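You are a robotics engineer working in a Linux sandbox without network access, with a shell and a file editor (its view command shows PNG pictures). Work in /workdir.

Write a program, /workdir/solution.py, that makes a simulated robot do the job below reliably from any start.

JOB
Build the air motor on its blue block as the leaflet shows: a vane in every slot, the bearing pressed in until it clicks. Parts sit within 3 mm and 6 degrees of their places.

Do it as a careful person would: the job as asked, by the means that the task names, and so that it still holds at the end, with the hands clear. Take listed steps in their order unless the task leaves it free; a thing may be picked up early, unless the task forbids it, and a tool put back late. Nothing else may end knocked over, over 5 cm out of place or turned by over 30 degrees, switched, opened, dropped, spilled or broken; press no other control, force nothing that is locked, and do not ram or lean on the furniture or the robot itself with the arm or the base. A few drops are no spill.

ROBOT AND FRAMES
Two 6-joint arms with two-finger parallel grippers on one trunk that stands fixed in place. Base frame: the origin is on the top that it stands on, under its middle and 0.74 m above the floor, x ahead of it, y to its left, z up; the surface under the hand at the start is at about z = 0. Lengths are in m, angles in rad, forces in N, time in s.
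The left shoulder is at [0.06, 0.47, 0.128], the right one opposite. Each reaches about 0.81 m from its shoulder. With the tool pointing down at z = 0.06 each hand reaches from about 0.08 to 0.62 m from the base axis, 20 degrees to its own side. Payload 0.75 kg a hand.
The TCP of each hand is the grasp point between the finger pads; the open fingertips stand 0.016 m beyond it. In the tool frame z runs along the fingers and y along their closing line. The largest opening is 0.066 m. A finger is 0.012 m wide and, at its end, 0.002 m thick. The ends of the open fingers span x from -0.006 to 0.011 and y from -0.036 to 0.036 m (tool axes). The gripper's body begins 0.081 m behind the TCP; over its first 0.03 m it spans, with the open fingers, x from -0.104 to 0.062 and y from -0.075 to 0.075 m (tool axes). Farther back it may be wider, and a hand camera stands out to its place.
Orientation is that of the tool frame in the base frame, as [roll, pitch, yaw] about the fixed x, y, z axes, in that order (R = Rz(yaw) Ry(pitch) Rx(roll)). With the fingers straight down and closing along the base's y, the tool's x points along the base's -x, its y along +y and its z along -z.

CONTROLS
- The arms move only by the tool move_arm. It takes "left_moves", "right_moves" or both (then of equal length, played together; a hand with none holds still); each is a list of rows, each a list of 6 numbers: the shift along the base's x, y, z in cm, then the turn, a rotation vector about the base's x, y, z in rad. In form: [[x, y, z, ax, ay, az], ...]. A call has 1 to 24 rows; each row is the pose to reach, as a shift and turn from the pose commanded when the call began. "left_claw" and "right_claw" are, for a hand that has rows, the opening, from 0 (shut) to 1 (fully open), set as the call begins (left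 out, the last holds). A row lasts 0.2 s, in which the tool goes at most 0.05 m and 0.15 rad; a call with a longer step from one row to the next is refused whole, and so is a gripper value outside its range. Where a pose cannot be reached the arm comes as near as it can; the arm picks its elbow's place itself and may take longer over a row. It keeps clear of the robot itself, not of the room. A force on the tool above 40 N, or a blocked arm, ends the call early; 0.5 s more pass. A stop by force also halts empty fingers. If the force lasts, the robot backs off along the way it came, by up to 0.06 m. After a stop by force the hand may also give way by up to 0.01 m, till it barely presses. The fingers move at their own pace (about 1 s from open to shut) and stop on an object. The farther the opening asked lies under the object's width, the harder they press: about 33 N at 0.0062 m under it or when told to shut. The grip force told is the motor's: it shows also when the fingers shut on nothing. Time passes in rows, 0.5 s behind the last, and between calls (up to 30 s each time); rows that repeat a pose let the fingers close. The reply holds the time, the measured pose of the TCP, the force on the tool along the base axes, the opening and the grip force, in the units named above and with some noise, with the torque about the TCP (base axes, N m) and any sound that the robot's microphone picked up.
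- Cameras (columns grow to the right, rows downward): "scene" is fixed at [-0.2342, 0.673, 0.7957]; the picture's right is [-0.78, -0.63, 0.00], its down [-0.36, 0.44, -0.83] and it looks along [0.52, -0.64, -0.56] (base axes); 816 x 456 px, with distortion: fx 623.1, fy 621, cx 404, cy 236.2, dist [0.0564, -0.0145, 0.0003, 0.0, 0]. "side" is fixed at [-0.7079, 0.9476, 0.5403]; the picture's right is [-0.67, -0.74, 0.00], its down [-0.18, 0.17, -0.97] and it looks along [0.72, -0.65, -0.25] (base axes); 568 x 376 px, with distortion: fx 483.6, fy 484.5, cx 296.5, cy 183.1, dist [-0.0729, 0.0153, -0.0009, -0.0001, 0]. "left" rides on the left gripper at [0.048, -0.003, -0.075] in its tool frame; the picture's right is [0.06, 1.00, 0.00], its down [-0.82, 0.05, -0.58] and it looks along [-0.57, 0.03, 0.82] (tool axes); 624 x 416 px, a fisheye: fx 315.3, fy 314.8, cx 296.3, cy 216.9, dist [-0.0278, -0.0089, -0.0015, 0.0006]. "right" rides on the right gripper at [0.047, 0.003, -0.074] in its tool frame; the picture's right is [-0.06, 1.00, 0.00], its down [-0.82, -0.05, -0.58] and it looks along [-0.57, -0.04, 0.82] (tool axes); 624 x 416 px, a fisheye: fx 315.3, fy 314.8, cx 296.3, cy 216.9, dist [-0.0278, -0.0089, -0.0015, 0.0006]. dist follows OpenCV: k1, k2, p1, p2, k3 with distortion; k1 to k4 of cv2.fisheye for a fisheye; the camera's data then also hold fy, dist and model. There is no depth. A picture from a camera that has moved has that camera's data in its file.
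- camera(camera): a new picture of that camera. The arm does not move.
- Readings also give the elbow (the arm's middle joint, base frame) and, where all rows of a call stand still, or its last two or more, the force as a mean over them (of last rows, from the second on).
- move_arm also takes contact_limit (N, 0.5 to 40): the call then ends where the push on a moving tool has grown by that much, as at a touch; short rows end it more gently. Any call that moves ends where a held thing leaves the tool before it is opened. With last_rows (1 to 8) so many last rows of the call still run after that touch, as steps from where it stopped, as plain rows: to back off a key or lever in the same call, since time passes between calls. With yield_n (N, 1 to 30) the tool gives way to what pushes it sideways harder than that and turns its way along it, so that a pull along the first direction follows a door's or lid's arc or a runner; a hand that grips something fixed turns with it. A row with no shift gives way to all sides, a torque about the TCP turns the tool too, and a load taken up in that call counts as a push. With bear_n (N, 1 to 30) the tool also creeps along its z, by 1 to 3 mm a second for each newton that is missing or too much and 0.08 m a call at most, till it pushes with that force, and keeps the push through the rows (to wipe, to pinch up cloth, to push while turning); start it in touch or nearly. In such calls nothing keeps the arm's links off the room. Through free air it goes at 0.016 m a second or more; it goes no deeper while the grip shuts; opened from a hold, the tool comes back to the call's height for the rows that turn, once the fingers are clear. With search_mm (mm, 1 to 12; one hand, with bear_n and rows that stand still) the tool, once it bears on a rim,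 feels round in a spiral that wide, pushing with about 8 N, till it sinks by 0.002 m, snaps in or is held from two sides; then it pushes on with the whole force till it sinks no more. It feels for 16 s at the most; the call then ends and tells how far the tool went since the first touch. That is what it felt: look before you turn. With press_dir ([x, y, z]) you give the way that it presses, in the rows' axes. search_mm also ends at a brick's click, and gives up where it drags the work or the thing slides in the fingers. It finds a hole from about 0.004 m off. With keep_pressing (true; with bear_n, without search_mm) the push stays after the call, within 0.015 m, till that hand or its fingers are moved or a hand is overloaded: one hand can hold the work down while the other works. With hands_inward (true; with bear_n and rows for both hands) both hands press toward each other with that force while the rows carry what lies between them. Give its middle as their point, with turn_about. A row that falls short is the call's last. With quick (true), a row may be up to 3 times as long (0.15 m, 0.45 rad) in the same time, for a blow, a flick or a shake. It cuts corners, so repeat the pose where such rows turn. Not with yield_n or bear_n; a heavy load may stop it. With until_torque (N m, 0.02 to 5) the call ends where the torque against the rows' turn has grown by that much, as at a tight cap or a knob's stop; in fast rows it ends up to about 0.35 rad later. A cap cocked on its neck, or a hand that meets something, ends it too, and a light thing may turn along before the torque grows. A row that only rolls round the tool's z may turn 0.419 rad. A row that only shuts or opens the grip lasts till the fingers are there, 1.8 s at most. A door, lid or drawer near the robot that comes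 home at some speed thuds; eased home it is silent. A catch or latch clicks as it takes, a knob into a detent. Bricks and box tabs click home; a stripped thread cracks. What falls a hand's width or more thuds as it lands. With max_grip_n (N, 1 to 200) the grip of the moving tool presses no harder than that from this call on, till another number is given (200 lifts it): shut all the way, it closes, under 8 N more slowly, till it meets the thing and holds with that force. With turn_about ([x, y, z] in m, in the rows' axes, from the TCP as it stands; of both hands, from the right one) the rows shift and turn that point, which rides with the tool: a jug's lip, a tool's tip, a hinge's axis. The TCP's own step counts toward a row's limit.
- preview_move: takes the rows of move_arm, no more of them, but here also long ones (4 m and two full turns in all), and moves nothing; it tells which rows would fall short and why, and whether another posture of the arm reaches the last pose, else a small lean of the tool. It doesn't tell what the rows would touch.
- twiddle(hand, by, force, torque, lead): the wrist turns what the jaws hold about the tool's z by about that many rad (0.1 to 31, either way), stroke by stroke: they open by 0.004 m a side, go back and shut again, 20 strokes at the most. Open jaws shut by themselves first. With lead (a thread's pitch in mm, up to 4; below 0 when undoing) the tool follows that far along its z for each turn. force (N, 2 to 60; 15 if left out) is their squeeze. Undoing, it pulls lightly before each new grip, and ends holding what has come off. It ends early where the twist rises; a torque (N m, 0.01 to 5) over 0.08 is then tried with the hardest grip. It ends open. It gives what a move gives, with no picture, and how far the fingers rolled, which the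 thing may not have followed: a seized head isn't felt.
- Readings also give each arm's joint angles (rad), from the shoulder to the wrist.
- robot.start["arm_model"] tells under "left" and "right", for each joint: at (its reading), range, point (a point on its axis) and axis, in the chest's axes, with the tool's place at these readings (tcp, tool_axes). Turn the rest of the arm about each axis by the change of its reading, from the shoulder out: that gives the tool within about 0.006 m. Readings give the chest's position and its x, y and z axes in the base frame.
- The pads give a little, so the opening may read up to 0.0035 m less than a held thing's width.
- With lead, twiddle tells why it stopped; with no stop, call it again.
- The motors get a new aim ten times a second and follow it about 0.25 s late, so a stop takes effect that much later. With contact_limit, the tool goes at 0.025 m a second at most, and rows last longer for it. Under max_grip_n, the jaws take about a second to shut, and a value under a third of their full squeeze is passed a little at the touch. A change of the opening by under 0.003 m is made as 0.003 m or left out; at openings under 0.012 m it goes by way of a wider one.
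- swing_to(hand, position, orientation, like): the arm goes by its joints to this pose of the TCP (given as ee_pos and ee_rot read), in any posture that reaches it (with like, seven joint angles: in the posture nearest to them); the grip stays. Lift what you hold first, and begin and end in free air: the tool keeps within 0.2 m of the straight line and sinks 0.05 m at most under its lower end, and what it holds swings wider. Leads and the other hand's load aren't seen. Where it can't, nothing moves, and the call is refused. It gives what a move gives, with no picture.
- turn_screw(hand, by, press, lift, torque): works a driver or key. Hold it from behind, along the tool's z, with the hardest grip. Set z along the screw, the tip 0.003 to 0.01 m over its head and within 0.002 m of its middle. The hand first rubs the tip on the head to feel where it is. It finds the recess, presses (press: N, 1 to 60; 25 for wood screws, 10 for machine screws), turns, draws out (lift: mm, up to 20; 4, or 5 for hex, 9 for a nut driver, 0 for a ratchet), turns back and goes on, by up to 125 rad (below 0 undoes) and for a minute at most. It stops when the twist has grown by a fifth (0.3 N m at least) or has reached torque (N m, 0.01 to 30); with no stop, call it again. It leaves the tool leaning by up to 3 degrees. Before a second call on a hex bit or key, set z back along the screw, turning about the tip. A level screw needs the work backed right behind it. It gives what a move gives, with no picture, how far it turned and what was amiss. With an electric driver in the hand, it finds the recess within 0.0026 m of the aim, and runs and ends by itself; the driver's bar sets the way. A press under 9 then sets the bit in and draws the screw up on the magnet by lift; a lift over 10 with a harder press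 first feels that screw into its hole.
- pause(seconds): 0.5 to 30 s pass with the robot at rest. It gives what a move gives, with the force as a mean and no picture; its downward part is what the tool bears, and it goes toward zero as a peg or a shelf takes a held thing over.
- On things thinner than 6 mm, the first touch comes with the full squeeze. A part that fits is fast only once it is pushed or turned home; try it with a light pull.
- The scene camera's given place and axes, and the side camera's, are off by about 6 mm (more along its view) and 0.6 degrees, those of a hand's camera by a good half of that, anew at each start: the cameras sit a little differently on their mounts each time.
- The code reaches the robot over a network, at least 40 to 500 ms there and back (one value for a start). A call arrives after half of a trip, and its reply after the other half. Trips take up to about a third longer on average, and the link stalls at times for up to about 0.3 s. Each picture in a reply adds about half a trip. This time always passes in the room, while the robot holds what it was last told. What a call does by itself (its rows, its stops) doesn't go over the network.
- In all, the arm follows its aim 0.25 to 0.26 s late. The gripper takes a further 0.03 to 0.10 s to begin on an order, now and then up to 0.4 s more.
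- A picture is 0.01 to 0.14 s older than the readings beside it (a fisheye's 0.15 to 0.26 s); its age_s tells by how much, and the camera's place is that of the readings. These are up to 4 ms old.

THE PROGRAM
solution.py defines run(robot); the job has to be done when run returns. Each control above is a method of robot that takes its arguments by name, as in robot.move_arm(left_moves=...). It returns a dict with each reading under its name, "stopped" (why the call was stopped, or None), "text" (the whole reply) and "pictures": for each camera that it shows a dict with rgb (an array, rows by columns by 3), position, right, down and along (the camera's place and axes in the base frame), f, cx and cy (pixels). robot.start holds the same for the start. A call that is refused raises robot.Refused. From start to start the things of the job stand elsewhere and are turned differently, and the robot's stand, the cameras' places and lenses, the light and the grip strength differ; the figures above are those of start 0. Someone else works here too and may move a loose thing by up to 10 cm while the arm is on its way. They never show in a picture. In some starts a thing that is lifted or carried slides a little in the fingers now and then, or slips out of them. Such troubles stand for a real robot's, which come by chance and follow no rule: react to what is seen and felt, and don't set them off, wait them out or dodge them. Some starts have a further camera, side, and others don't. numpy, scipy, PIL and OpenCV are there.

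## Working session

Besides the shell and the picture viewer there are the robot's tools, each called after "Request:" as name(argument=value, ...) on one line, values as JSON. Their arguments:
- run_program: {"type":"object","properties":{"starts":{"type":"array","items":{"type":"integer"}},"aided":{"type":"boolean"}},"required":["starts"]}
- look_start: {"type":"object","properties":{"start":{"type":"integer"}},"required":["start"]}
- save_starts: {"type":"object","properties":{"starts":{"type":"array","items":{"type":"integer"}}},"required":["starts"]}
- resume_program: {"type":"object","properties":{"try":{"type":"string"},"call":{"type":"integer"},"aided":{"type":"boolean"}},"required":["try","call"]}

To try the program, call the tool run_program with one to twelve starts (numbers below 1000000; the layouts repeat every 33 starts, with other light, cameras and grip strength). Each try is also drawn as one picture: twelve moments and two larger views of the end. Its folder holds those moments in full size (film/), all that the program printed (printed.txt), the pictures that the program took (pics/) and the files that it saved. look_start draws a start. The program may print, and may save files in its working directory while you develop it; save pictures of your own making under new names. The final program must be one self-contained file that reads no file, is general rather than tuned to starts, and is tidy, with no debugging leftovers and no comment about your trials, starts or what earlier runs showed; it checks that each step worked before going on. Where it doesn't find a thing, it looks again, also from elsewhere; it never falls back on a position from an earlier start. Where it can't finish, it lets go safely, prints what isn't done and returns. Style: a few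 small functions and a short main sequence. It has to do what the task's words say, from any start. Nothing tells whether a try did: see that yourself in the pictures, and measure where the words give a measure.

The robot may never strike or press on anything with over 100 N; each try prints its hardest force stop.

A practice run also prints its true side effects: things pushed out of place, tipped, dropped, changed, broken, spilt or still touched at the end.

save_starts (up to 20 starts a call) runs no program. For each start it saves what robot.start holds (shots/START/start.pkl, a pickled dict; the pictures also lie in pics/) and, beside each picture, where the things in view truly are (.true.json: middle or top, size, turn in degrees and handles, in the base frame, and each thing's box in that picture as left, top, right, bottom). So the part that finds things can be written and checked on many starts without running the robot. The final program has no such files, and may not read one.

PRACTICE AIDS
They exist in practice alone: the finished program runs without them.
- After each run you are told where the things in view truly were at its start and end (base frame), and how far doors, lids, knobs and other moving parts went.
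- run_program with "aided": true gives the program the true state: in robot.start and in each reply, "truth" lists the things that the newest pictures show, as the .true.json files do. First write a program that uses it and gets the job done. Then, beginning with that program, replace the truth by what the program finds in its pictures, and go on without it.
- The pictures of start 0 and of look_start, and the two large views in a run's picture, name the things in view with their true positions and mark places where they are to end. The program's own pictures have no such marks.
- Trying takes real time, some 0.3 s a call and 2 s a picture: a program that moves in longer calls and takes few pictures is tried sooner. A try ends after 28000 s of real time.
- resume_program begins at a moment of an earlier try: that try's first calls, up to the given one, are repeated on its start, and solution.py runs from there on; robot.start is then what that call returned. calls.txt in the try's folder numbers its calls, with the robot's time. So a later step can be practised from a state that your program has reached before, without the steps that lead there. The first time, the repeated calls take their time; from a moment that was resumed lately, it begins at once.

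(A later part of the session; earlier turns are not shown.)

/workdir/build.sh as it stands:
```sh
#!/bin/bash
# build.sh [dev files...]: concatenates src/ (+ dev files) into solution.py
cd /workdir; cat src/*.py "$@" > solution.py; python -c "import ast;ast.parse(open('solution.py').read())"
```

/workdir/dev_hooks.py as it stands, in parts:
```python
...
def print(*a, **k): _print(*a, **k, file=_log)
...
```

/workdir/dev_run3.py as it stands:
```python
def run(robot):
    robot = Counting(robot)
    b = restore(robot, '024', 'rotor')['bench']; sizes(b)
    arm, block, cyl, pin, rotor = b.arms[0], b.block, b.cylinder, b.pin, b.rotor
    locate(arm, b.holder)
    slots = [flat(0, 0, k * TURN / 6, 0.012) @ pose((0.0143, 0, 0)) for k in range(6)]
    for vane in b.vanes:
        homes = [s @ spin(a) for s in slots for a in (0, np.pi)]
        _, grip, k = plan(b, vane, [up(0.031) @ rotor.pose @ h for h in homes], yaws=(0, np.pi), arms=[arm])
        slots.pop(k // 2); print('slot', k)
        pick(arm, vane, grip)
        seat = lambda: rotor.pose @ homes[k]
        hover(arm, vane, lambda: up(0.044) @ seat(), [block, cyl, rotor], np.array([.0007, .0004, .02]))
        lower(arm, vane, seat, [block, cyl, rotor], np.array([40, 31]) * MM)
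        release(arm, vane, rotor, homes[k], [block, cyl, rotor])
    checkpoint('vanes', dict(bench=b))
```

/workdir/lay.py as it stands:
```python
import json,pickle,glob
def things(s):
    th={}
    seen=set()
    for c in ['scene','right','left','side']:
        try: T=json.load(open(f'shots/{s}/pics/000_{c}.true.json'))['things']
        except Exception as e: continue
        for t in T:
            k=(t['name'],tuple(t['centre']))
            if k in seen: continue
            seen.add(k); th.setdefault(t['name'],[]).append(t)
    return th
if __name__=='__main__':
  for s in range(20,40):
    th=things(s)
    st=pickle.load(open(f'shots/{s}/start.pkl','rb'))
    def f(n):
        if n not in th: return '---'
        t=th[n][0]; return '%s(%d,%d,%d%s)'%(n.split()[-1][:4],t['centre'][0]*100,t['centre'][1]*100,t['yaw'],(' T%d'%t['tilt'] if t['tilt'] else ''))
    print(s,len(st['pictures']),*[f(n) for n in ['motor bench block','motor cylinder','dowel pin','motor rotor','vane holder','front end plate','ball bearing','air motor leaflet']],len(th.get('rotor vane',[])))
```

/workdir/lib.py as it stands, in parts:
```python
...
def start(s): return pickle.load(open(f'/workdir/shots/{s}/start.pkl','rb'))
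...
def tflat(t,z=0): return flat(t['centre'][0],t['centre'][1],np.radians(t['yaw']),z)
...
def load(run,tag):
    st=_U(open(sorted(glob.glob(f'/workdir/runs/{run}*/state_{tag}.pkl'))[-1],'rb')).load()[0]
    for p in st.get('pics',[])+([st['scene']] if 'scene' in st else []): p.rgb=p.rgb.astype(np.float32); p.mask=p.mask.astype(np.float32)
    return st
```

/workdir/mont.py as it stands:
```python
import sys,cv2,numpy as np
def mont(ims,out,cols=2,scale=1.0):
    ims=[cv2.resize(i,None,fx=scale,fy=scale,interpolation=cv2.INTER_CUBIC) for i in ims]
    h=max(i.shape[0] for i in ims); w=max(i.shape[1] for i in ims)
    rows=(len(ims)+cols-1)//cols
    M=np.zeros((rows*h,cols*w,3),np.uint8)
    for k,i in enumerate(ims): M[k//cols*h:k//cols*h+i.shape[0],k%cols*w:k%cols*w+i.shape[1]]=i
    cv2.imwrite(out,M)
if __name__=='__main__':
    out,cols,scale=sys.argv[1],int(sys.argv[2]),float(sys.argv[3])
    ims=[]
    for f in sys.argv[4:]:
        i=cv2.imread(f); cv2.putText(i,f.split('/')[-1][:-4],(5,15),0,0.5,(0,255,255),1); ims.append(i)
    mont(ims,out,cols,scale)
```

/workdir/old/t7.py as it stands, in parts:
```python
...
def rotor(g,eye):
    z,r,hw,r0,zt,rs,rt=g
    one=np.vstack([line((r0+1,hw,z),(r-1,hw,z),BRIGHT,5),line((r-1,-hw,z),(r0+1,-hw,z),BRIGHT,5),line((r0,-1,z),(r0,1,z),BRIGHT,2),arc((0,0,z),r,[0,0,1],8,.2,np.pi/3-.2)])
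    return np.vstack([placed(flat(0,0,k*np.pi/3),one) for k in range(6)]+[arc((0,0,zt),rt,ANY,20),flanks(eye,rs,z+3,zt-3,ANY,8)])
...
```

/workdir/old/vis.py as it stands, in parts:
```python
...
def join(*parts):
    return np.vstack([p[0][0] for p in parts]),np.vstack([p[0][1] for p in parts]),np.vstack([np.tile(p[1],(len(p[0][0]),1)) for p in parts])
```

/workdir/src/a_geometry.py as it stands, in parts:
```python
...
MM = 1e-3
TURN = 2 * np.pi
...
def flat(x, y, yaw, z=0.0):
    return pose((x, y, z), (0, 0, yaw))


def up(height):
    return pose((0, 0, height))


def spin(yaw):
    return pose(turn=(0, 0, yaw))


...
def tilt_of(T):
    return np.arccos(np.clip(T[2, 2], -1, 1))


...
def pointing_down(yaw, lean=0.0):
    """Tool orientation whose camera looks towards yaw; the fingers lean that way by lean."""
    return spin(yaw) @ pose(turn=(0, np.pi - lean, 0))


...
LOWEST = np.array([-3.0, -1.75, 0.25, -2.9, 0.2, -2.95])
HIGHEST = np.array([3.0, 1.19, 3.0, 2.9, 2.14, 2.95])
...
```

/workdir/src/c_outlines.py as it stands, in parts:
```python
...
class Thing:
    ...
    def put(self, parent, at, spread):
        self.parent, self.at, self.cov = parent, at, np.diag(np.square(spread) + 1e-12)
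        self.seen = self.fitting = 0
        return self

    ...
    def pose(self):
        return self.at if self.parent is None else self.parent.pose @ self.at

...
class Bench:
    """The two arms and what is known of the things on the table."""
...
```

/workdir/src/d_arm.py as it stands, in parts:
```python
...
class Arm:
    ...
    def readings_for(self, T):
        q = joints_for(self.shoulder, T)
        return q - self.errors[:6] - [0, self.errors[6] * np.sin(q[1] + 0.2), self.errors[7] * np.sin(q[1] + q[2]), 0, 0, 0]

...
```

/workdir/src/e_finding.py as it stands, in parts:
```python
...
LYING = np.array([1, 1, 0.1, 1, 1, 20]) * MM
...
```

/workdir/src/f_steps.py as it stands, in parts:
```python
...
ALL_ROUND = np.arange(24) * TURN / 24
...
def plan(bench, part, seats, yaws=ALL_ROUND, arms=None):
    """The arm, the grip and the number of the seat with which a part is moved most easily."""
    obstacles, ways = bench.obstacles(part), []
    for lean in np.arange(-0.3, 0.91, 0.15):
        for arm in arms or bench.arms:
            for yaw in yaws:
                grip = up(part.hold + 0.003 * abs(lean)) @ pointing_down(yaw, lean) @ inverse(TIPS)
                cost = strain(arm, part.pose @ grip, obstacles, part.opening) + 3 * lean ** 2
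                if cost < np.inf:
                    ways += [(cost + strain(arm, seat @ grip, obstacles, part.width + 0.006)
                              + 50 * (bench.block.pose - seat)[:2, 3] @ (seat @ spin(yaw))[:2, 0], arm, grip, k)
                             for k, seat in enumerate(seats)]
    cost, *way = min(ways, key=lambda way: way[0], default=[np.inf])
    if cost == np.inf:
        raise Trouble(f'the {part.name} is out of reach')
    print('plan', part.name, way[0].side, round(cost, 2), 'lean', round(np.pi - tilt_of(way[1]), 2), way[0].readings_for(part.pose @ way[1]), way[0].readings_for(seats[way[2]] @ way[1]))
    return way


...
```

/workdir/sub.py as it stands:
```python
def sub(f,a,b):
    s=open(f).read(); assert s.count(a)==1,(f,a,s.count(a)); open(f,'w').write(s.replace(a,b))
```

Request:
resume_program(try="024_start0", call=143, aided=true)

```text
start 0: the program crashed; ended at 298 s after 26 calls; force stops 0; side effects: motor vane5 is still touched; picture: runs/025_start0/film.png
truly, at the start (base frame, m): motor bench block middle [0.304, -0.149, 0.017], turned 176.0 degrees; motor cylinder middle [0.36, -0.007, 0.023], turned 37.0 degrees; dowel pin middle [0.164, 0.082, 0.039], turned -120.0 degrees; motor rotor middle [0.117, -0.018, 0.042], turned -88.0 degrees; rotor vane middle [0.266, -0.291, 0.028], turned 23.0 degrees; rotor vane middle [0.279, -0.324, 0.028], turned 23.0 degrees; rotor vane middle [0.293, -0.357, 0.028], turned 23.0 degrees; rotor vane middle [0.307, -0.391, 0.028], turned 23.0 degrees; rotor vane middle [0.321, -0.424, 0.028], turned 23.0 degrees; rotor vane middle [0.335, -0.457, 0.028], turned 23.0 degrees; front end plate middle [0.127, -0.32, 0.006], turned 47.0 degrees; ball bearing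 middle [0.512, -0.399, 0.004], turned 157.0 degrees; vane holder middle [0.3, -0.374, 0.009], turned -67.0 degrees; fuse stand middle [0.275, 0.74, 0.007], turned 0.0 degrees; air motor leaflet middle [0.565, -0.068, 0.133], turned -88.0 degrees
truly, at the end (base frame, m): motor bench block middle [0.304, -0.149, 0.017], turned 176.0 degrees; motor cylinder middle [0.304, -0.149, 0.053], turned 176.0 degrees; dowel pin middle [0.302, -0.173, 0.053], turned -147.0 degrees; motor rotor middle [0.304, -0.149, 0.061], turned -124.0 degrees; rotor vane middle [0.265, -0.29, 0.028], turned 23.0 degrees; rotor vane middle [0.279, -0.323, 0.028], turned 23.0 degrees; rotor vane middle [0.293, -0.356, 0.028], turned 23.0 degrees; rotor vane middle [0.307, -0.39, 0.028], turned 23.0 degrees; rotor vane middle [0.321, -0.423, 0.028], turned 23.0 degrees; rotor vane middle [0.311, -0.138, 0.095], turned 57.0 degrees; front end plate middle [0.127, -0.32, 0.006], turned 47.0 degrees; ball bearing middle [0.512, -0.399, 0.004], turned 157.0 degrees; air motor leaflet middle [0.565, -0.068, 0.133], turned -88.0 degrees; vane holder middle [0.3, -0.373, 0.009], turned -67.0 degrees; rotor holder middle [0.186, 0.114, 0.01], turned -118.0 degrees; fuse stand middle [0.275, 0.74, 0.007], turned 0.0 degrees
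Traceback (most recent call last):
  File "solution.py", line 959, in run
    lower(arm, vane, seat, [block, cyl, rotor], np.array([40, 31]) * MM)
    ~~~~~^^^^^^^^^^^^^^^^^^^^^^^^^^^^^^^^^^^^^^^^^^^^^^^^^^^^^^^^^^^^^^^
  File "solution.py", line 865, in lower
    track(arm, around + [part])
    ~~~~~^^^^^^^^^^^^^^^^^^^^^^
  File "solution.py", line 811, in track
    raise Trouble('lost sight ' + str([(t.name, t.seen, t.fitting) for t in things]))
<run_path>.Trouble: lost sight [('block', 74, 73), ('cylinder', 104, 78), ('rotor', 97, 78), ('vane', 12, 10)]
```

```bash
cd /workdir && cat runs/025*/log.txt | cut -c1-200 | grep -v "^ down\|^ width"
```

```text
[1 c146] spot vane holder 0.79 106 76 [ 2.34 -5.12] 111.7
plan vane right 1.19 lean 0.0 [ 0.03 -0.07  2.28  0.03  0.93 -0.3 ] [ 0.91  0.26  1.62  0.03  1.26 -0.02]
slot 3
[2 c150] pick vane [-0.9 -0.7  9.8 12.   9. ] 49 47
[3 c152] pick vane [-0.   1.7 -0.4  3.6 -1.3] 49 47
[4 c154] pick vane [-0.2 -0.5 -0.9  2.3  0. ] 49 45
 lift [0.83 0.41 3.71] [-0.27 -7.36 -6.23  2.58  7.55  0.37]
[5 c159] held 32 32 [-1.2 -0.2 -0.4] [  3. -16.   4.] [ 0.7   0.11  1.12  3.79 11.4   9.46]
[6 c163] over vane [ 2.16 -4.2  12.61  1.93 -9.72] [(79, 78), (110, 80), (98, 78), (26, 18)] [ 0.7   0.1   1.11  3.46 10.89  9.22]
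[7 c165] over vane [ 0.07  1.1   2.34  6.89 -2.43] [(76, 74), (107, 82), (98, 80), (18, 12)] [ 0.7   0.09  1.1   3.59 12.36  9.07]
[8 c167] over vane [ 0.68  0.29  3.76  3.18 -0.5 ] [(77, 76), (107, 81), (98, 80), (17, 12)] [ 0.71  0.09  1.11  3.79 13.68  9.02]
[9 c169][10 c169]
```

```bash
cd /workdir && python - <<'E'
from sub import sub
sub('src/f_steps.py','50 * (bench.block.pose - seat)','50 * (seat - bench.block.pose)')
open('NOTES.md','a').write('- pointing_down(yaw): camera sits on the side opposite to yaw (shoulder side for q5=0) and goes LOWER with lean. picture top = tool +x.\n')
E
./build.sh dev_hooks.py dev_run3.py
```

```text
(no output)
```

Request:
resume_program(try="024_start0", call=143, aided=true)

```text
start 0: the program crashed; ended at 576 s after 196 calls; force stops 0; side effects: motor rotor is still touched; motor vane0 is still touched; picture: runs/026_start0/film.png
truly, at the start (base frame, m): motor bench block middle [0.304, -0.149, 0.017], turned 176.0 degrees; motor cylinder middle [0.36, -0.007, 0.023], turned 37.0 degrees; dowel pin middle [0.164, 0.082, 0.039], turned -120.0 degrees; motor rotor middle [0.117, -0.018, 0.042], turned -88.0 degrees; rotor vane middle [0.266, -0.291, 0.028], turned 23.0 degrees; rotor vane middle [0.279, -0.324, 0.028], turned 23.0 degrees; rotor vane middle [0.293, -0.357, 0.028], turned 23.0 degrees; rotor vane middle [0.307, -0.391, 0.028], turned 23.0 degrees; rotor vane middle [0.321, -0.424, 0.028], turned 23.0 degrees; rotor vane middle [0.335, -0.457, 0.028], turned 23.0 degrees; front end plate middle [0.127, -0.32, 0.006], turned 47.0 degrees; ball bearing middle [0.512, -0.399, 0.004], turned 157.0 degrees; vane holder middle [0.3, -0.374, 0.009], turned -67.0 degrees;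 fuse stand middle [0.275, 0.74, 0.007], turned 0.0 degrees; air motor leaflet middle [0.565, -0.068, 0.133], turned -88.0 degrees
truly, at the end (base frame, m): motor bench block middle [0.304, -0.149, 0.017], turned 176.0 degrees; motor cylinder middle [0.304, -0.149, 0.053], turned 176.0 degrees; dowel pin middle [0.302, -0.173, 0.053], turned -147.0 degrees; motor rotor middle [0.304, -0.149, 0.061], turned -123.0 degrees; rotor vane middle [0.311, -0.137, 0.095], turned 57.0 degrees; rotor vane middle [0.319, -0.149, 0.052], turned 177.0 degrees; rotor vane middle [0.297, -0.135, 0.052], turned -65.0 degrees; rotor vane middle [0.311, -0.162, 0.052], turned 116.0 degrees; rotor vane middle [0.289, -0.148, 0.052], turned -4.0 degrees; rotor vane middle [0.295, -0.161, 0.052], turned 56.0 degrees; front end plate middle [0.127, -0.32, 0.006], turned 47.0 degrees; ball bearing middle [0.512, -0.399, 0.004], turned 157.0 degrees; air motor leaflet middle [0.565, -0.068, 0.133], turned -88.0 degrees; vane holder middle [0.306, -0.374, 0.009], turned -67.0 degrees; rotor holder middle [0.186, 0.114, 0.01], turned -118.0 degrees; fuse stand middle [0.275, 0.74, 0.007], turned 0.0 degrees
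Traceback (most recent call last):
  File "solution.py", line 959, in run
    lower(arm, vane, seat, [block, cyl, rotor], np.array([40, 31]) * MM)
    ~~~~~^^^^^^^^^^^^^^^^^^^^^^^^^^^^^^^^^^^^^^^^^^^^^^^^^^^^^^^^^^^^^^^
  File "solution.py", line 865, in lower
    track(arm, around + [part])
    ~~~~~^^^^^^^^^^^^^^^^^^^^^^
  File "solution.py", line 811, in track
    raise Trouble('lost sight ' + str([(t.name, t.seen, t.fitting) for t in things]))
<run_path>.Trouble: lost sight [('block', 76, 74), ('cylinder', 100, 82), ('rotor', 90, 81), ('vane', 9, 8)]
```

```bash
cd /workdir && cat runs/026*/log.txt | cut -c1-220 | grep -v "^ down\|^ width\|^ lift"
```

```text
[1 c146] spot vane holder 0.79 106 78 [ 2.3  -5.17] 111.7
plan vane right 1.48 lean 0.3 [-0.06 -0.24  2.49  0.25  0.63 -0.55] [ 0.89 -0.01  2.01  0.07  0.84 -0.05]
slot 8
[2 c150] pick vane [ 0.4  0.2 10.7 10.7 19.7] 49 49
[3 c152] pick vane [-0.4  0.5 -0.7  2.1 -0.2] 49 48
[4 c157] held 41 41 [-1.7  0.1 -0.2] [-0. -8.  4.] [ 0.69  0.1   1.05  4.43 14.83  7.92]
[5 c161] over vane [ 2.05 -4.96 13.82  7.98 -9.11] [(86, 72), (102, 71), (76, 49), (43, 37)] [ 0.7   0.1   1.04  4.02 14.41  7.13]
[6 c163] over vane [ 0.29 -1.21  3.33  2.68 -0.19] [(82, 67), (96, 66), (67, 37), (43, 36)] [ 0.69  0.1   1.03  3.72 14.61  6.6 ]
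[7 c165] over vane [-0.51  0.5   4.    2.68 -3.18] [(82, 69), (98, 70), (69, 41), (43, 36)] [ 0.7   0.09  1.03  3.45 14.97  6.52]
[8 c167] over vane [-0.07  0.45  3.43  3.42 -6.43] [(82, 68), (95, 64), (68, 38), (43, 34)] [ 0.71  0.09  1.04  3.31 15.93  6.46]
[9 c169] over vane [ 0.28  0.74  3.75  3.36 -3.69] [(82, 68), (96, 65), (68, 38), (43, 35)] [ 0.71  0.09  1.05  3.26 16.01  6.4 ]
[10 c171] over vane [ 0.06 -0.23  4.44  1.05  2.43] [(83, 70), (96, 68), (71, 43), (44, 33)] [ 0.72  0.09  1.05  3.25 15.61  6.34]
[11 c173] lower vane 40.0 [-0.41 -0.15 38.67  3.74  1.77] 1.4 [(83, 69), (88, 63), (56, 38), (29, 21)] [('vane', [295, -161, 93], 58.0, 0)]
[12 c175] lower vane 31.0 [-0.29 -0.13 31.43  3.31  3.63] 0.0 [(81, 66), (84, 56), (48, 32), (20, 18)] [('vane', [295, -161, 85], 57.0, 0)]
[13 c179] placed vane [0. 0. 0. 0. 0.] 10 10 [('vane', [295, -161, 52], 56.0, 0)]
plan vane right 1.6 lean 0.3 [ 0.1  -0.29  2.53  0.18  0.61 -0.34] [ 1.07  0.1   1.87 -0.28  1.07  1.34]
slot 6
[14 c184] pick vane [-1.3  3.  12.9  9.9 -4.1] 49 49
[15 c186] pick vane [-0.8  1.  -0.5  4.1  5.3] 49 47
[16 c188] pick vane [ 0.6 -0.9 -1.3  4.   2.5] 49 48
[17 c193] held 43 43 [-1.2  0.1  0.3] [ -1. -10.   5.] [ 0.68  0.1   1.06  4.3  14.44  7.98]
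[18 c197] over vane [ 5.88 -2.61 11.41 30.61 -8.73] [(103, 89), (99, 65), (71, 40), (44, 36)] [ 0.69  0.1   1.04  3.92 14.34  7.34]
[19 c199] over vane [-0.85 -0.13  4.32  6.03 -2.76] [(85, 71), (99, 62), (74, 45), (44, 36)] [ 0.69  0.1   1.04  3.6  15.29  7.16]
[20 c201] over vane [1.15 0.16 3.58 0.98 0.03] [(88, 75), (97, 65), (70, 44), (44, 37)] [ 0.7   0.09  1.05  3.4  16.08  7.  ]
[21 c203] over vane [ 0.1  -0.81  3.76  3.75 -5.74] [(86, 72), (99, 68), (69, 42), (44, 39)] [ 0.71  0.09  1.06  3.34 16.7   6.65]
[22 c205] over vane [ 0.04  0.57  4.1   7.62 -5.39] [(85, 72), (99, 68), (73, 46), (44, 39)] [ 0.71  0.09  1.06  3.23 15.85  6.53]
[23 c207] over vane [ 1.01  0.28  4.42  5.98 -1.1 ] [(85, 71), (99, 66), (72, 46), (44, 37)] [ 0.72  0.09  1.07  3.2  16.55  6.46]
[24 c209] over vane [-0.76 -0.28  3.98  6.97  5.08] [(83, 69), (99, 70), (73, 50), (44, 43)] [ 0.72  0.09  1.08  3.21 15.39  6.35]
[25 c211] over vane [-0.42  0.3   3.12  1.33 -5.24] [(83, 69), (99, 68), (73, 54), (44, 38)] [ 0.73  0.09  1.09  3.18 15.41  6.29]
[26 c213] lower vane 40.0 [-0.11 -0.05 40.03  1.88 -7.36] -0.8 [(84, 70), (95, 66), (65, 39), (31, 26)] [('vane', [289, -148, 93], -2.0, 1), ('vane', [295, -161, 52], 56.0, 0)]
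[27 c215] lower vane 31.0 [ 0.39 -0.09 29.83  2.93  1.28] -0.6 [(94, 80), (85, 54), (48, 29), (18, 14)] [('vane', [289, -148, 83], -2.0, 1), ('vane', [295, -161, 52], 56.0, 0)]
[28 c219] placed vane [0. 0. 0. 0. 0.] 10 10 [('vane', [289, -148, 52], -4.0, 0), ('vane', [295, -161, 52], 56.0, 0)]
plan vane right 1.62 lean 0.3 [ 0.27 -0.31  2.55  0.09  0.6  -0.11] [ 0.73  0.13  1.84  0.35  1.11 -1.37]
slot 6
[29 c224] pick vane [-1.   3.3 14.9 24.8  5. ] 56 44
[30 c226] pick vane [ 0.5 -0.9 -1.1  4.4  5.2] 49 49
[31 c231] held 41 40 [-1.4  0.1 -0.3] [ 0. -2.  4.] [ 0.69  0.1   1.04  4.43 15.24  7.9 ]
[32 c235] over vane [ -0.31  -4.16   8.34  32.77 -14.27] [(76, 68), (98, 72), (72, 50), (41, 36)] [ 0.69  0.1   1.03  4.06 14.66  7.26]
[33 c237] over vane [-0.09  0.07  3.92  3.11 -3.69] [(74, 66), (96, 71), (69, 50), (41, 30)] [ 0.7   0.1   1.02  3.79 15.65  7.07]
[34 c239] lower vane 40.0 [-0.4   0.18 38.38  3.34 -2.09] 0.5 [(75, 67), (88, 64), (57, 42), (26, 21)] [('vane', [310, -162, 91], 117.0, 1), ('vane', [289, -148, 52], -4.0, 0), ('vane', [295, -161, 52], 56.0, 0)]
[35 c241][36 c241] lower vane 31.0 [ 0.54  0.19 31.48 16.58  7.8 ] -0.7 [(74, 66), (84, 62), (48, 32), (19, 15)] [('vane', [310, -162, 85], 116.0, 1), ('vane', [289, -148, 52], -4.0, 0), ('vane', [295, -161, 52], 56.0, 0
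[37 c245] placed vane [0. 0. 0. 0. 0.] 11 10 [('vane', [311, -162, 52], 116.0, 0), ('vane', [289, -148, 52], -4.0, 0), ('vane', [295, -161, 52], 56.0, 0)]
plan vane right 1.91 lean 0.3 [ 0.44 -0.31  2.56  0.01  0.6   0.12] [ 1.06  0.33  1.55 -0.22  1.45  2.28]
slot 4
[38 c249] pick vane [ 0.6 -0.5 10.9 33.6  0.6] 49 49
[39 c251] pick vane [-0.3 -1.6  0.4  5.9  8.8] 49 47
[40 c253] pick vane [-0.4  1.6  0.3  6.1 -1.6] 49 45
[41 c255] pick vane [ 0.1 -0.8  0.2  3.8  4.6] 49 48
[42 c260] held 42 42 [-1.3  0.1 -0.4] [-2. -3.  4.] [ 0.69  0.1   1.05  4.38 14.77  7.95]
[43 c264] over vane [ 4.78  2.31 12.35 49.08 -6.05] [(85, 71), (89, 58), (74, 49), (43, 35)] [ 0.69  0.1   1.03  3.95 14.42  7.69]
[44 c266] over vane [-0.4  -1.52  2.41  6.29 -3.1 ] [(80, 67), (86, 61), (70, 46), (43, 37)] [ 0.69  0.09  1.03  3.66 14.62  7.12]
[45 c268] over vane [ 0.75  0.61  2.55  2.83 -3.1 ] [(81, 69), (84, 58), (68, 47), (43, 37)] [ 0.7   0.09  1.03  3.4  15.4   6.87]
[46 c270] over vane [-0.3  -0.24  3.61  5.08 -1.81] [(80, 67), (87, 57), (70, 47), (43, 37)] [ 0.71  0.09  1.04  3.4  16.19  6.72]
[47 c272] lower vane 40.0 [ 0.14 -0.09 39.68  3.12 -0.77] -0.7 [(81, 69), (79, 53), (59, 37), (30, 27)] [('vane', [297, -136, 92], -62.0, 1), ('vane', [311, -162, 52], 116.0, 0), ('vane', [289, -148, 52], -4.0, 0), ('van
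[48 c274] lower vane 31.0 [-0.64  0.24 31.39  3.71 -4.36] -2.4 [(80, 66), (74, 49), (49, 32), (18, 16)] [('vane', [297, -136, 84], -62.0, 0), ('vane', [311, -162, 52], 116.0, 0), ('vane', [289, -148, 52], -4.0, 0), ('van
[49 c278] placed vane [0. 0. 0. 0. 0.] 10 10 [('vane', [297, -135, 52], -65.0, 0), ('vane', [311, -162, 52], 116.0, 0), ('vane', [289, -148, 52], -4.0, 0), ('vane', [295, -161, 52], 56.0, 0)]
plan vane right 1.97 lean 0.3 [ 0.62 -0.29  2.54 -0.08  0.61  0.34] [ 0.77  0.36  1.51  0.26  1.49 -2.28]
slot 0
[50 c283] pick vane [-1.2  0.9 14.  41.5 25.9] 56 43
[51 c285] pick vane [ 0.6 -0.1  0.3  6.8  3.1] 49 49
[52 c290] held 42 42 [-1.2  0.1  0.1] [-1. -9.  2.] [ 0.69  0.1   1.05  4.35 14.83  8.01]
[53 c294] over vane [ -1.67  -1.7    7.44  51.91 -20.61] [(68, 68), (101, 68), (74, 66), (43, 37)] [ 0.69  0.1   1.04  3.98 14.72  7.28]
[54 c296] over vane [ 1.02 -0.59  3.67  8.33 -6.29] [(70, 70), (96, 62), (69, 62), (43, 34)] [ 0.7   0.09  1.03  3.74 15.7   6.93]
[55 c298] over vane [-0.39  1.36  4.42  5.42  1.45] [(68, 68), (97, 63), (71, 62), (43, 40)] [ 0.69  0.09  1.04  3.47 14.96  6.61]
[56 c300] over vane [ 0.01 -0.77  4.46  1.6  -3.6 ] [(69, 69), (99, 65), (69, 64), (43, 35)] [ 0.7   0.09  1.04  3.36 15.3   6.29]
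[57 c302] over vane [-0.61  0.27  3.51  5.89 -3.55] [(69, 69), (98, 67), (70, 65), (43, 36)] [ 0.71  0.09  1.06  3.25 16.17  6.29]
[58 c304] lower vane 40.0 [-1.68  0.6  39.03  4.77 -0.76] -2.6 [(67, 67), (92, 59), (60, 51), (28, 27)] [('vane', [317, -149, 91], 178.0, 1), ('vane', [297, -135, 52], -65.0, 0), ('vane', [311, -162, 52], 116.0, 0), ('va
[59 c306] lower vane 31.0 [-0.78  0.6  30.85  5.31 -1.26] -0.5 [(78, 77), (85, 54), (48, 39), (18, 15)] [('vane', [319, -149, 84], 178.0, 1), ('vane', [297, -135, 52], -65.0, 0), ('vane', [311, -162, 52], 116.0, 0), ('va
[60 c310] placed vane [0. 0. 0. 0. 0.] 9 9 [('vane', [319, -149, 52], 177.0, 0), ('vane', [297, -135, 52], -65.0, 0), ('vane', [311, -162, 52], 116.0, 0), ('vane', [289, -148, 52], -4.0, 0), ('vane', [295, -161, 52], 56.
plan vane right 2.53 lean 0.0 [ 0.69 -0.08  2.29  0.03  0.93  0.34] [ 0.91  0.26  1.62  0.03  1.26 -0.01]
slot 1
[61 c315] pick vane [-0.3 -1.7 14.  38.6 22.1] 49 43
[62 c317] pick vane [-0.9 -0.7 -0.8  1.2  3.4] 49 29
[63 c322] held 29 27 [-2.6 -0.1 -1.1] [ 2. -9.  3.] [ 0.73  0.09  1.09  3.65 12.3   9.33]
[64 c325] over vane [-0.24 -3.13  9.34 12.12 -6.86] [(78, 77), (106, 75), (98, 85), (23, 20)] [ 0.74  0.09  1.08  3.29 13.45  8.97]
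[65 c327] over vane [ 0.15 -1.45  3.58  0.54 -1.08] [(76, 75), (104, 80), (97, 84), (16, 13)] [ 0.75  0.09  1.09  3.16 14.66  8.61]
[66 c329] over vane [-1.02  0.49  2.61  3.19  2.04] [(76, 74), (105, 83), (97, 85), (18, 13)] [ 0.75  0.09  1.09  3.43 15.72  8.59]
[67 c331] over vane [-0.81 -0.67  3.3   2.31 -0.5 ] [(76, 76), (104, 78), (97, 90), (18, 17)] [ 0.75  0.09  1.09  3.53 16.68  8.42]
[68 c333] over vane [ 0.42  0.63  5.07  2.31 -0.43] [(77, 76), (104, 81), (97, 86), (16, 14)] [ 0.76  0.09  1.09  3.71 17.52  8.37]
[69 c335] over vane [ 0.51  0.64  3.37  2.26 -0.2 ] [(77, 75), (104, 82), (97, 83), (15, 13)] [ 0.77  0.1   1.1   3.95 18.42  8.38]
[70 c337] over vane [-0.07  0.04  3.29  0.63  0.55] [(78, 77), (104, 78), (97, 87), (16, 13)] [ 0.78  0.1   1.11  4.11 19.24  8.44]
[71 c339][72 c339]
```

```bash
cd /workdir && cat >> lib.py <<'E'
class Fake:
    def __init__(s,n): s.start=start(n)
def layout(n):
    """Bench with true places (things hidden in start pictures are taken from the same layout's other shots)."""
    b=Bench(Fake(n)); th=true_things(n)
    extra=json.load(open('/workdir/extra.json')) if glob.glob('/workdir/extra.json') else {}
    for t,name in ((b.block,'motor bench block'),(b.cylinder,'motor cylinder'),(b.rotor,'motor rotor'),(b.plate,'front end plate'),(b.bearing,'ball bearing'),(b.holder,'vane holder'),(b.leaflet,'air motor leaflet'),(b.stand,'dowel pin')):
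        if name in th: t.put(None,tflat(th[name][0]),LYING); t.truth=th[name][0]
    if b.stand.at is not None:
        b.stand.at=b.stand.at@pose((-.038,0,0)); b.pin.put(b.stand,pose((.038,0,.005)),LYING)
    if b.holder.at is not None:
        for k,v in enumerate(b.vanes): v.put(b.holder,flat(0.036*(k-2.5),0,np.pi/2,0.006),LYING)
    for t, v in ((b.pin, (4, 68, 30, 24)), (b.cylinder, (58, 45, 30, 66)), (b.rotor, (12, 83, 70, 34)), (b.plate, (57.5, 12, 6.5, 66)), (b.bearing, (28, 8, 6, 46)), *[(v, (3, 44, 36, 20)) for v in b.vanes]):
        t.width, t.height, t.hold, t.opening = np.array(v) * MM
    return b
E
cat > t11.py <<'E'
from lib import *
import lib,time,sys
lib.print=lambda *a,**k:None
def short(b,part,seats,**k):
    if part.at is None: return '%s ?'%part.name[:3],0
    try: arm,g,i=plan(b,part,seats,**k)
    except Trouble: return '%s XXX'%part.name[:3].upper(),None
    q=[arm.readings_for(T@g) for T in (part.pose,seats[i])]
    return '%s %s%.2f(%.2f)'%(part.name[:3],arm.side[0],np.pi-tilt_of(g),min(min((x-LOWEST).min(),(HIGHEST-x).min()) for x in q)),i
for n in map(int,sys.argv[1:]):
    t0=time.time(); b=layout(n); B=b.block.pose; out=[]
    for part,homes in ((b.pin,[pose((0,.0247,.0197))@spin(a) for a in ALL_ROUND[::3]]),(b.cylinder,[up(.031)]),(b.rotor,[flat(0,0,k*TURN/6,.02) for k in range(6)])):
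        s,i=short(b,part,[B@h for h in homes]); out.append(s); part.put(b.block,homes[i or 0],LYING)
    slots=[flat(0,0,k*TURN/6,.043)@pose((.0143,0,0)) for k in range(6)]; vs=[]
    for v in b.vanes:
        s,i=short(b,v,[b.rotor.pose@s@spin(a) for s in slots for a in (0,np.pi)],yaws=(0,np.pi)); vs.append(s[4:9])
        if i is None: break
        v.put(b.rotor,up(-.031)@slots.pop(i//2),LYING)
    out.append('van '+' '.join(vs))
    for part,homes in ((b.plate,[up(.076)]),(b.bearing,[flat(0,0,a,.088) for a in ALL_ROUND[::3]])):
        s,i=short(b,part,[B@h for h in homes]); out.append(s); part.put(b.block,homes[i or 0],LYING)
    print(n,' | '.join(out),'%.0fs'%(time.time()-t0),flush=True)
E
(python t11.py $(seq 0 16) > v/p1.txt 2>&1 &  python t11.py $(seq 17 32) > v/p2.txt 2>&1; wait); cat v/p1.txt v/p2.txt
```

```text
0 pin r0.15(0.47) | cyl r0.00(0.39) | rot r0.00(0.78) | van r0.30 r0.30 r0.30 r0.30 r0.30 r0.15 | fro r0.15(0.34) | bea r0.00(0.68) 4s
1 pin l0.00(0.67) | cyl r0.00(0.64) | rot l0.00(0.77) | van r0.30 r0.30 r0.30 r0.30 r0.30 r0.00 | fro r0.00(0.66) | bea r0.00(0.50) 5s
2 pin r0.60(0.29) | cyl r0.15(0.31) | rot r0.15(0.75) | van r0.30 r0.30 r0.30 r0.30 r0.30 r0.00 | fro r0.00(0.62) | bea r0.30(0.37) 3s
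3 pin l0.00(0.66) | cyl l0.00(0.65) | rot l0.15(0.76) | van r0.30 r0.30 r0.30 r0.30 r0.30 r0.00 | fro r0.00(0.65) | bea r0.15(0.74) 4s
4 pin r0.60(0.27) | cyl r0.30(0.29) | rot r0.15(0.44) | van ? ? ? ? ? ? | fro r0.00(0.57) | bea r0.00(0.54) 3s
5 pin l0.00(0.49) | cyl r0.15(0.62) | rot r0.15(0.64) | van r0.30 r0.30 r0.30 r0.15 r0.15 r0.15 | fro r0.15(0.62) | bea r0.15(0.51) 4s
6 pin l0.30(0.39) | cyl r0.15(0.52) | rot l0.30(0.55) | van r0.30 r0.30 r0.30 r0.30 r0.30 r0.30 | fro r0.00(0.59) | bea r0.00(0.72) 4s
7 pin r0.60(0.33) | cyl r0.00(0.48) | rot r0.00(0.87) | van r0.30 r0.30 r0.30 r0.30 r0.30 r0.00 | fro r0.00(0.68) | bea r0.00(0.59) 4s
8 pin r0.45(0.30) | cyl r0.00(0.69) | rot r0.30(0.50) | van r0.30 r0.30 r0.30 r0.30 r0.30 r0.00 | fro r0.00(0.41) | bea r0.00(0.71) 4s
9 pin l0.45(0.35) | cyl r0.15(0.41) | rot l0.60(0.33) | van r0.30 r0.30 r0.30 r0.30 r0.30 r0.00 | fro r0.00(0.77) | bea r0.00(0.48) 3s
10 pin l0.15(0.40) | cyl l0.30(0.42) | rot r0.30(0.45) | van r0.30 r0.30 r0.30 r0.30 r0.30 r0.00 | fro r0.00(0.58) | bea r0.00(0.66) 4s
11 pin l0.45(0.30) | cyl r0.00(0.74) | rot r0.15(0.41) | van r0.30 r0.30 r0.30 r0.30 r0.30 r0.00 | fro r0.00(0.61) | bea r0.15(0.55) 3s
12 pin r0.15(0.52) | cyl r0.00(0.78) | rot l0.75(0.32) | van r0.30 r0.30 r0.30 r0.30 r0.30 r0.15 | fro r0.00(0.76) | bea r0.00(0.65) 4s
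13 pin l0.30(0.36) | cyl r0.00(0.62) | rot r0.00(0.64) | van r0.30 r0.30 r0.30 r0.30 r0.15 r0.00 | fro r0.00(0.48) | bea r0.15(0.57) 4s
14 pin r0.30(0.32) | cyl r0.00(0.54) | rot l0.30(0.56) | van r0.30 r0.30 r0.30 r0.30 r0.30 r0.15 | fro r0.00(0.68) | bea r0.00(0.61) 4s
15 pin l0.30(0.42) | cyl l0.15(0.39) | rot l0.30(0.57) | van r0.30 r0.30 r0.45 XXX | fro r0.30(0.45) | bea r0.30(0.44) 2s
16 pin l0.00(0.75) | cyl l0.15(0.51) | rot l0.15(0.69) | van r0.30 r0.30 r0.30 r0.30 XXX | fro r0.30(0.50) | bea l0.15(0.61) 4s
17 pin l0.15(0.55) | cyl r0.15(0.55) | rot l0.00(0.73) | van r0.30 r0.30 r0.30 r0.15 r0.15 r0.00 | fro l0.00(0.67) | bea r0.15(0.33) 4s
18 pin l0.15(0.45) | cyl l0.15(0.38) | rot r0.15(0.59) | van r0.30 r0.30 r0.30 r0.30 r0.30 r0.00 | fro r0.00(0.70) | bea r0.00(0.65) 4s
19 pin l0.15(0.61) | cyl r0.60(0.24) | rot l0.15(0.75) | van l0.30 l0.30 l0.30 r0.60 XXX | fro l0.00(0.64) | bea r0.75(0.41) 3s
20 pin r0.60(0.25) | cyl r0.45(0.35) | rot r0.00(0.74) | van r0.30 r0.30 r0.30 r0.30 r0.30 r0.15 | fro r0.00(0.39) | bea r0.15(0.42) 4s
21 pin r0.75(0.26) | cyl r0.00(0.63) | rot r0.15(0.53) | van r0.30 r0.30 r0.30 r0.30 r0.30 r0.00 | fro r0.15(0.43) | bea r0.00(0.65) 4s
22 pin r0.00(0.52) | cyl r0.00(0.44) | rot l0.15(0.46) | van r0.30 r0.30 r0.30 r0.30 r0.30 r0.15 | fro r0.00(0.66) | bea r0.00(0.56) 4s
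23 pin l0.15(0.71) | cyl l0.15(0.53) | rot l0.00(0.73) | van r0.30 r0.30 r0.30 r0.30 r0.30 r0.30 | fro r0.15(0.43) | bea r0.30(0.53) 3s
24 pin r0.60(0.28) | cyl r0.15(0.43) | rot r0.15(0.76) | van r0.30 r0.30 r0.30 r0.30 r0.30 r0.30 | fro r0.00(0.62) | bea r0.00(0.69) 4s
25 pin l0.15(0.55) | cyl r0.15(0.57) | rot l0.15(0.70) | van r0.30 r0.30 r0.30 r0.30 r0.15 r0.15 | fro r0.00(0.24) | bea r0.15(0.45) 4s
26 pin l0.00(0.81) | cyl l0.15(0.50) | rot l0.00(0.80) | van r0.30 r0.30 r0.30 r0.15 r0.15 r0.00 | fro l0.15(0.59) | bea r0.15(0.51) 5s
27 pin l0.15(0.55) | cyl l0.00(0.66) | rot l0.15(0.69) | van r0.30 r0.45 r0.60 r0.30 XXX | fro l0.30(0.35) | bea l0.15(0.67) 4s
28 pin l0.00(0.63) | cyl l0.00(0.63) | rot l0.00(0.64) | van r0.30 r0.30 r0.30 r0.30 r0.30 r0.00 | fro l0.15(0.53) | bea r0.00(0.65) 5s
29 pin l0.15(0.64) | cyl l0.00(0.49) | rot l0.00(0.81) | van r0.30 r0.30 r0.30 r0.30 r0.15 r0.00 | fro r0.00(0.58) | bea r0.15(0.43) 4s
30 pin l0.00(0.68) | cyl l0.15(0.54) | rot l0.15(0.76) | van r0.30 r0.30 r0.30 r0.15 r0.15 r0.15 | fro r0.15(0.54) | bea l0.15(0.47) 4s
31 pin r0.15(0.45) | cyl r0.00(0.72) | rot r0.45(0.47) | van r0.30 r0.30 r0.30 r0.30 r0.30 r0.15 | fro r0.00(0.60) | bea r0.00(0.67) 4s
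32 pin r0.75(0.25) | cyl r0.00(0.55) | rot r0.15(0.71) | van r0.30 r0.30 r0.30 r0.30 r0.30 r0.30 | fro r0.15(0.34) | bea r0.00(0.77) 3s
```

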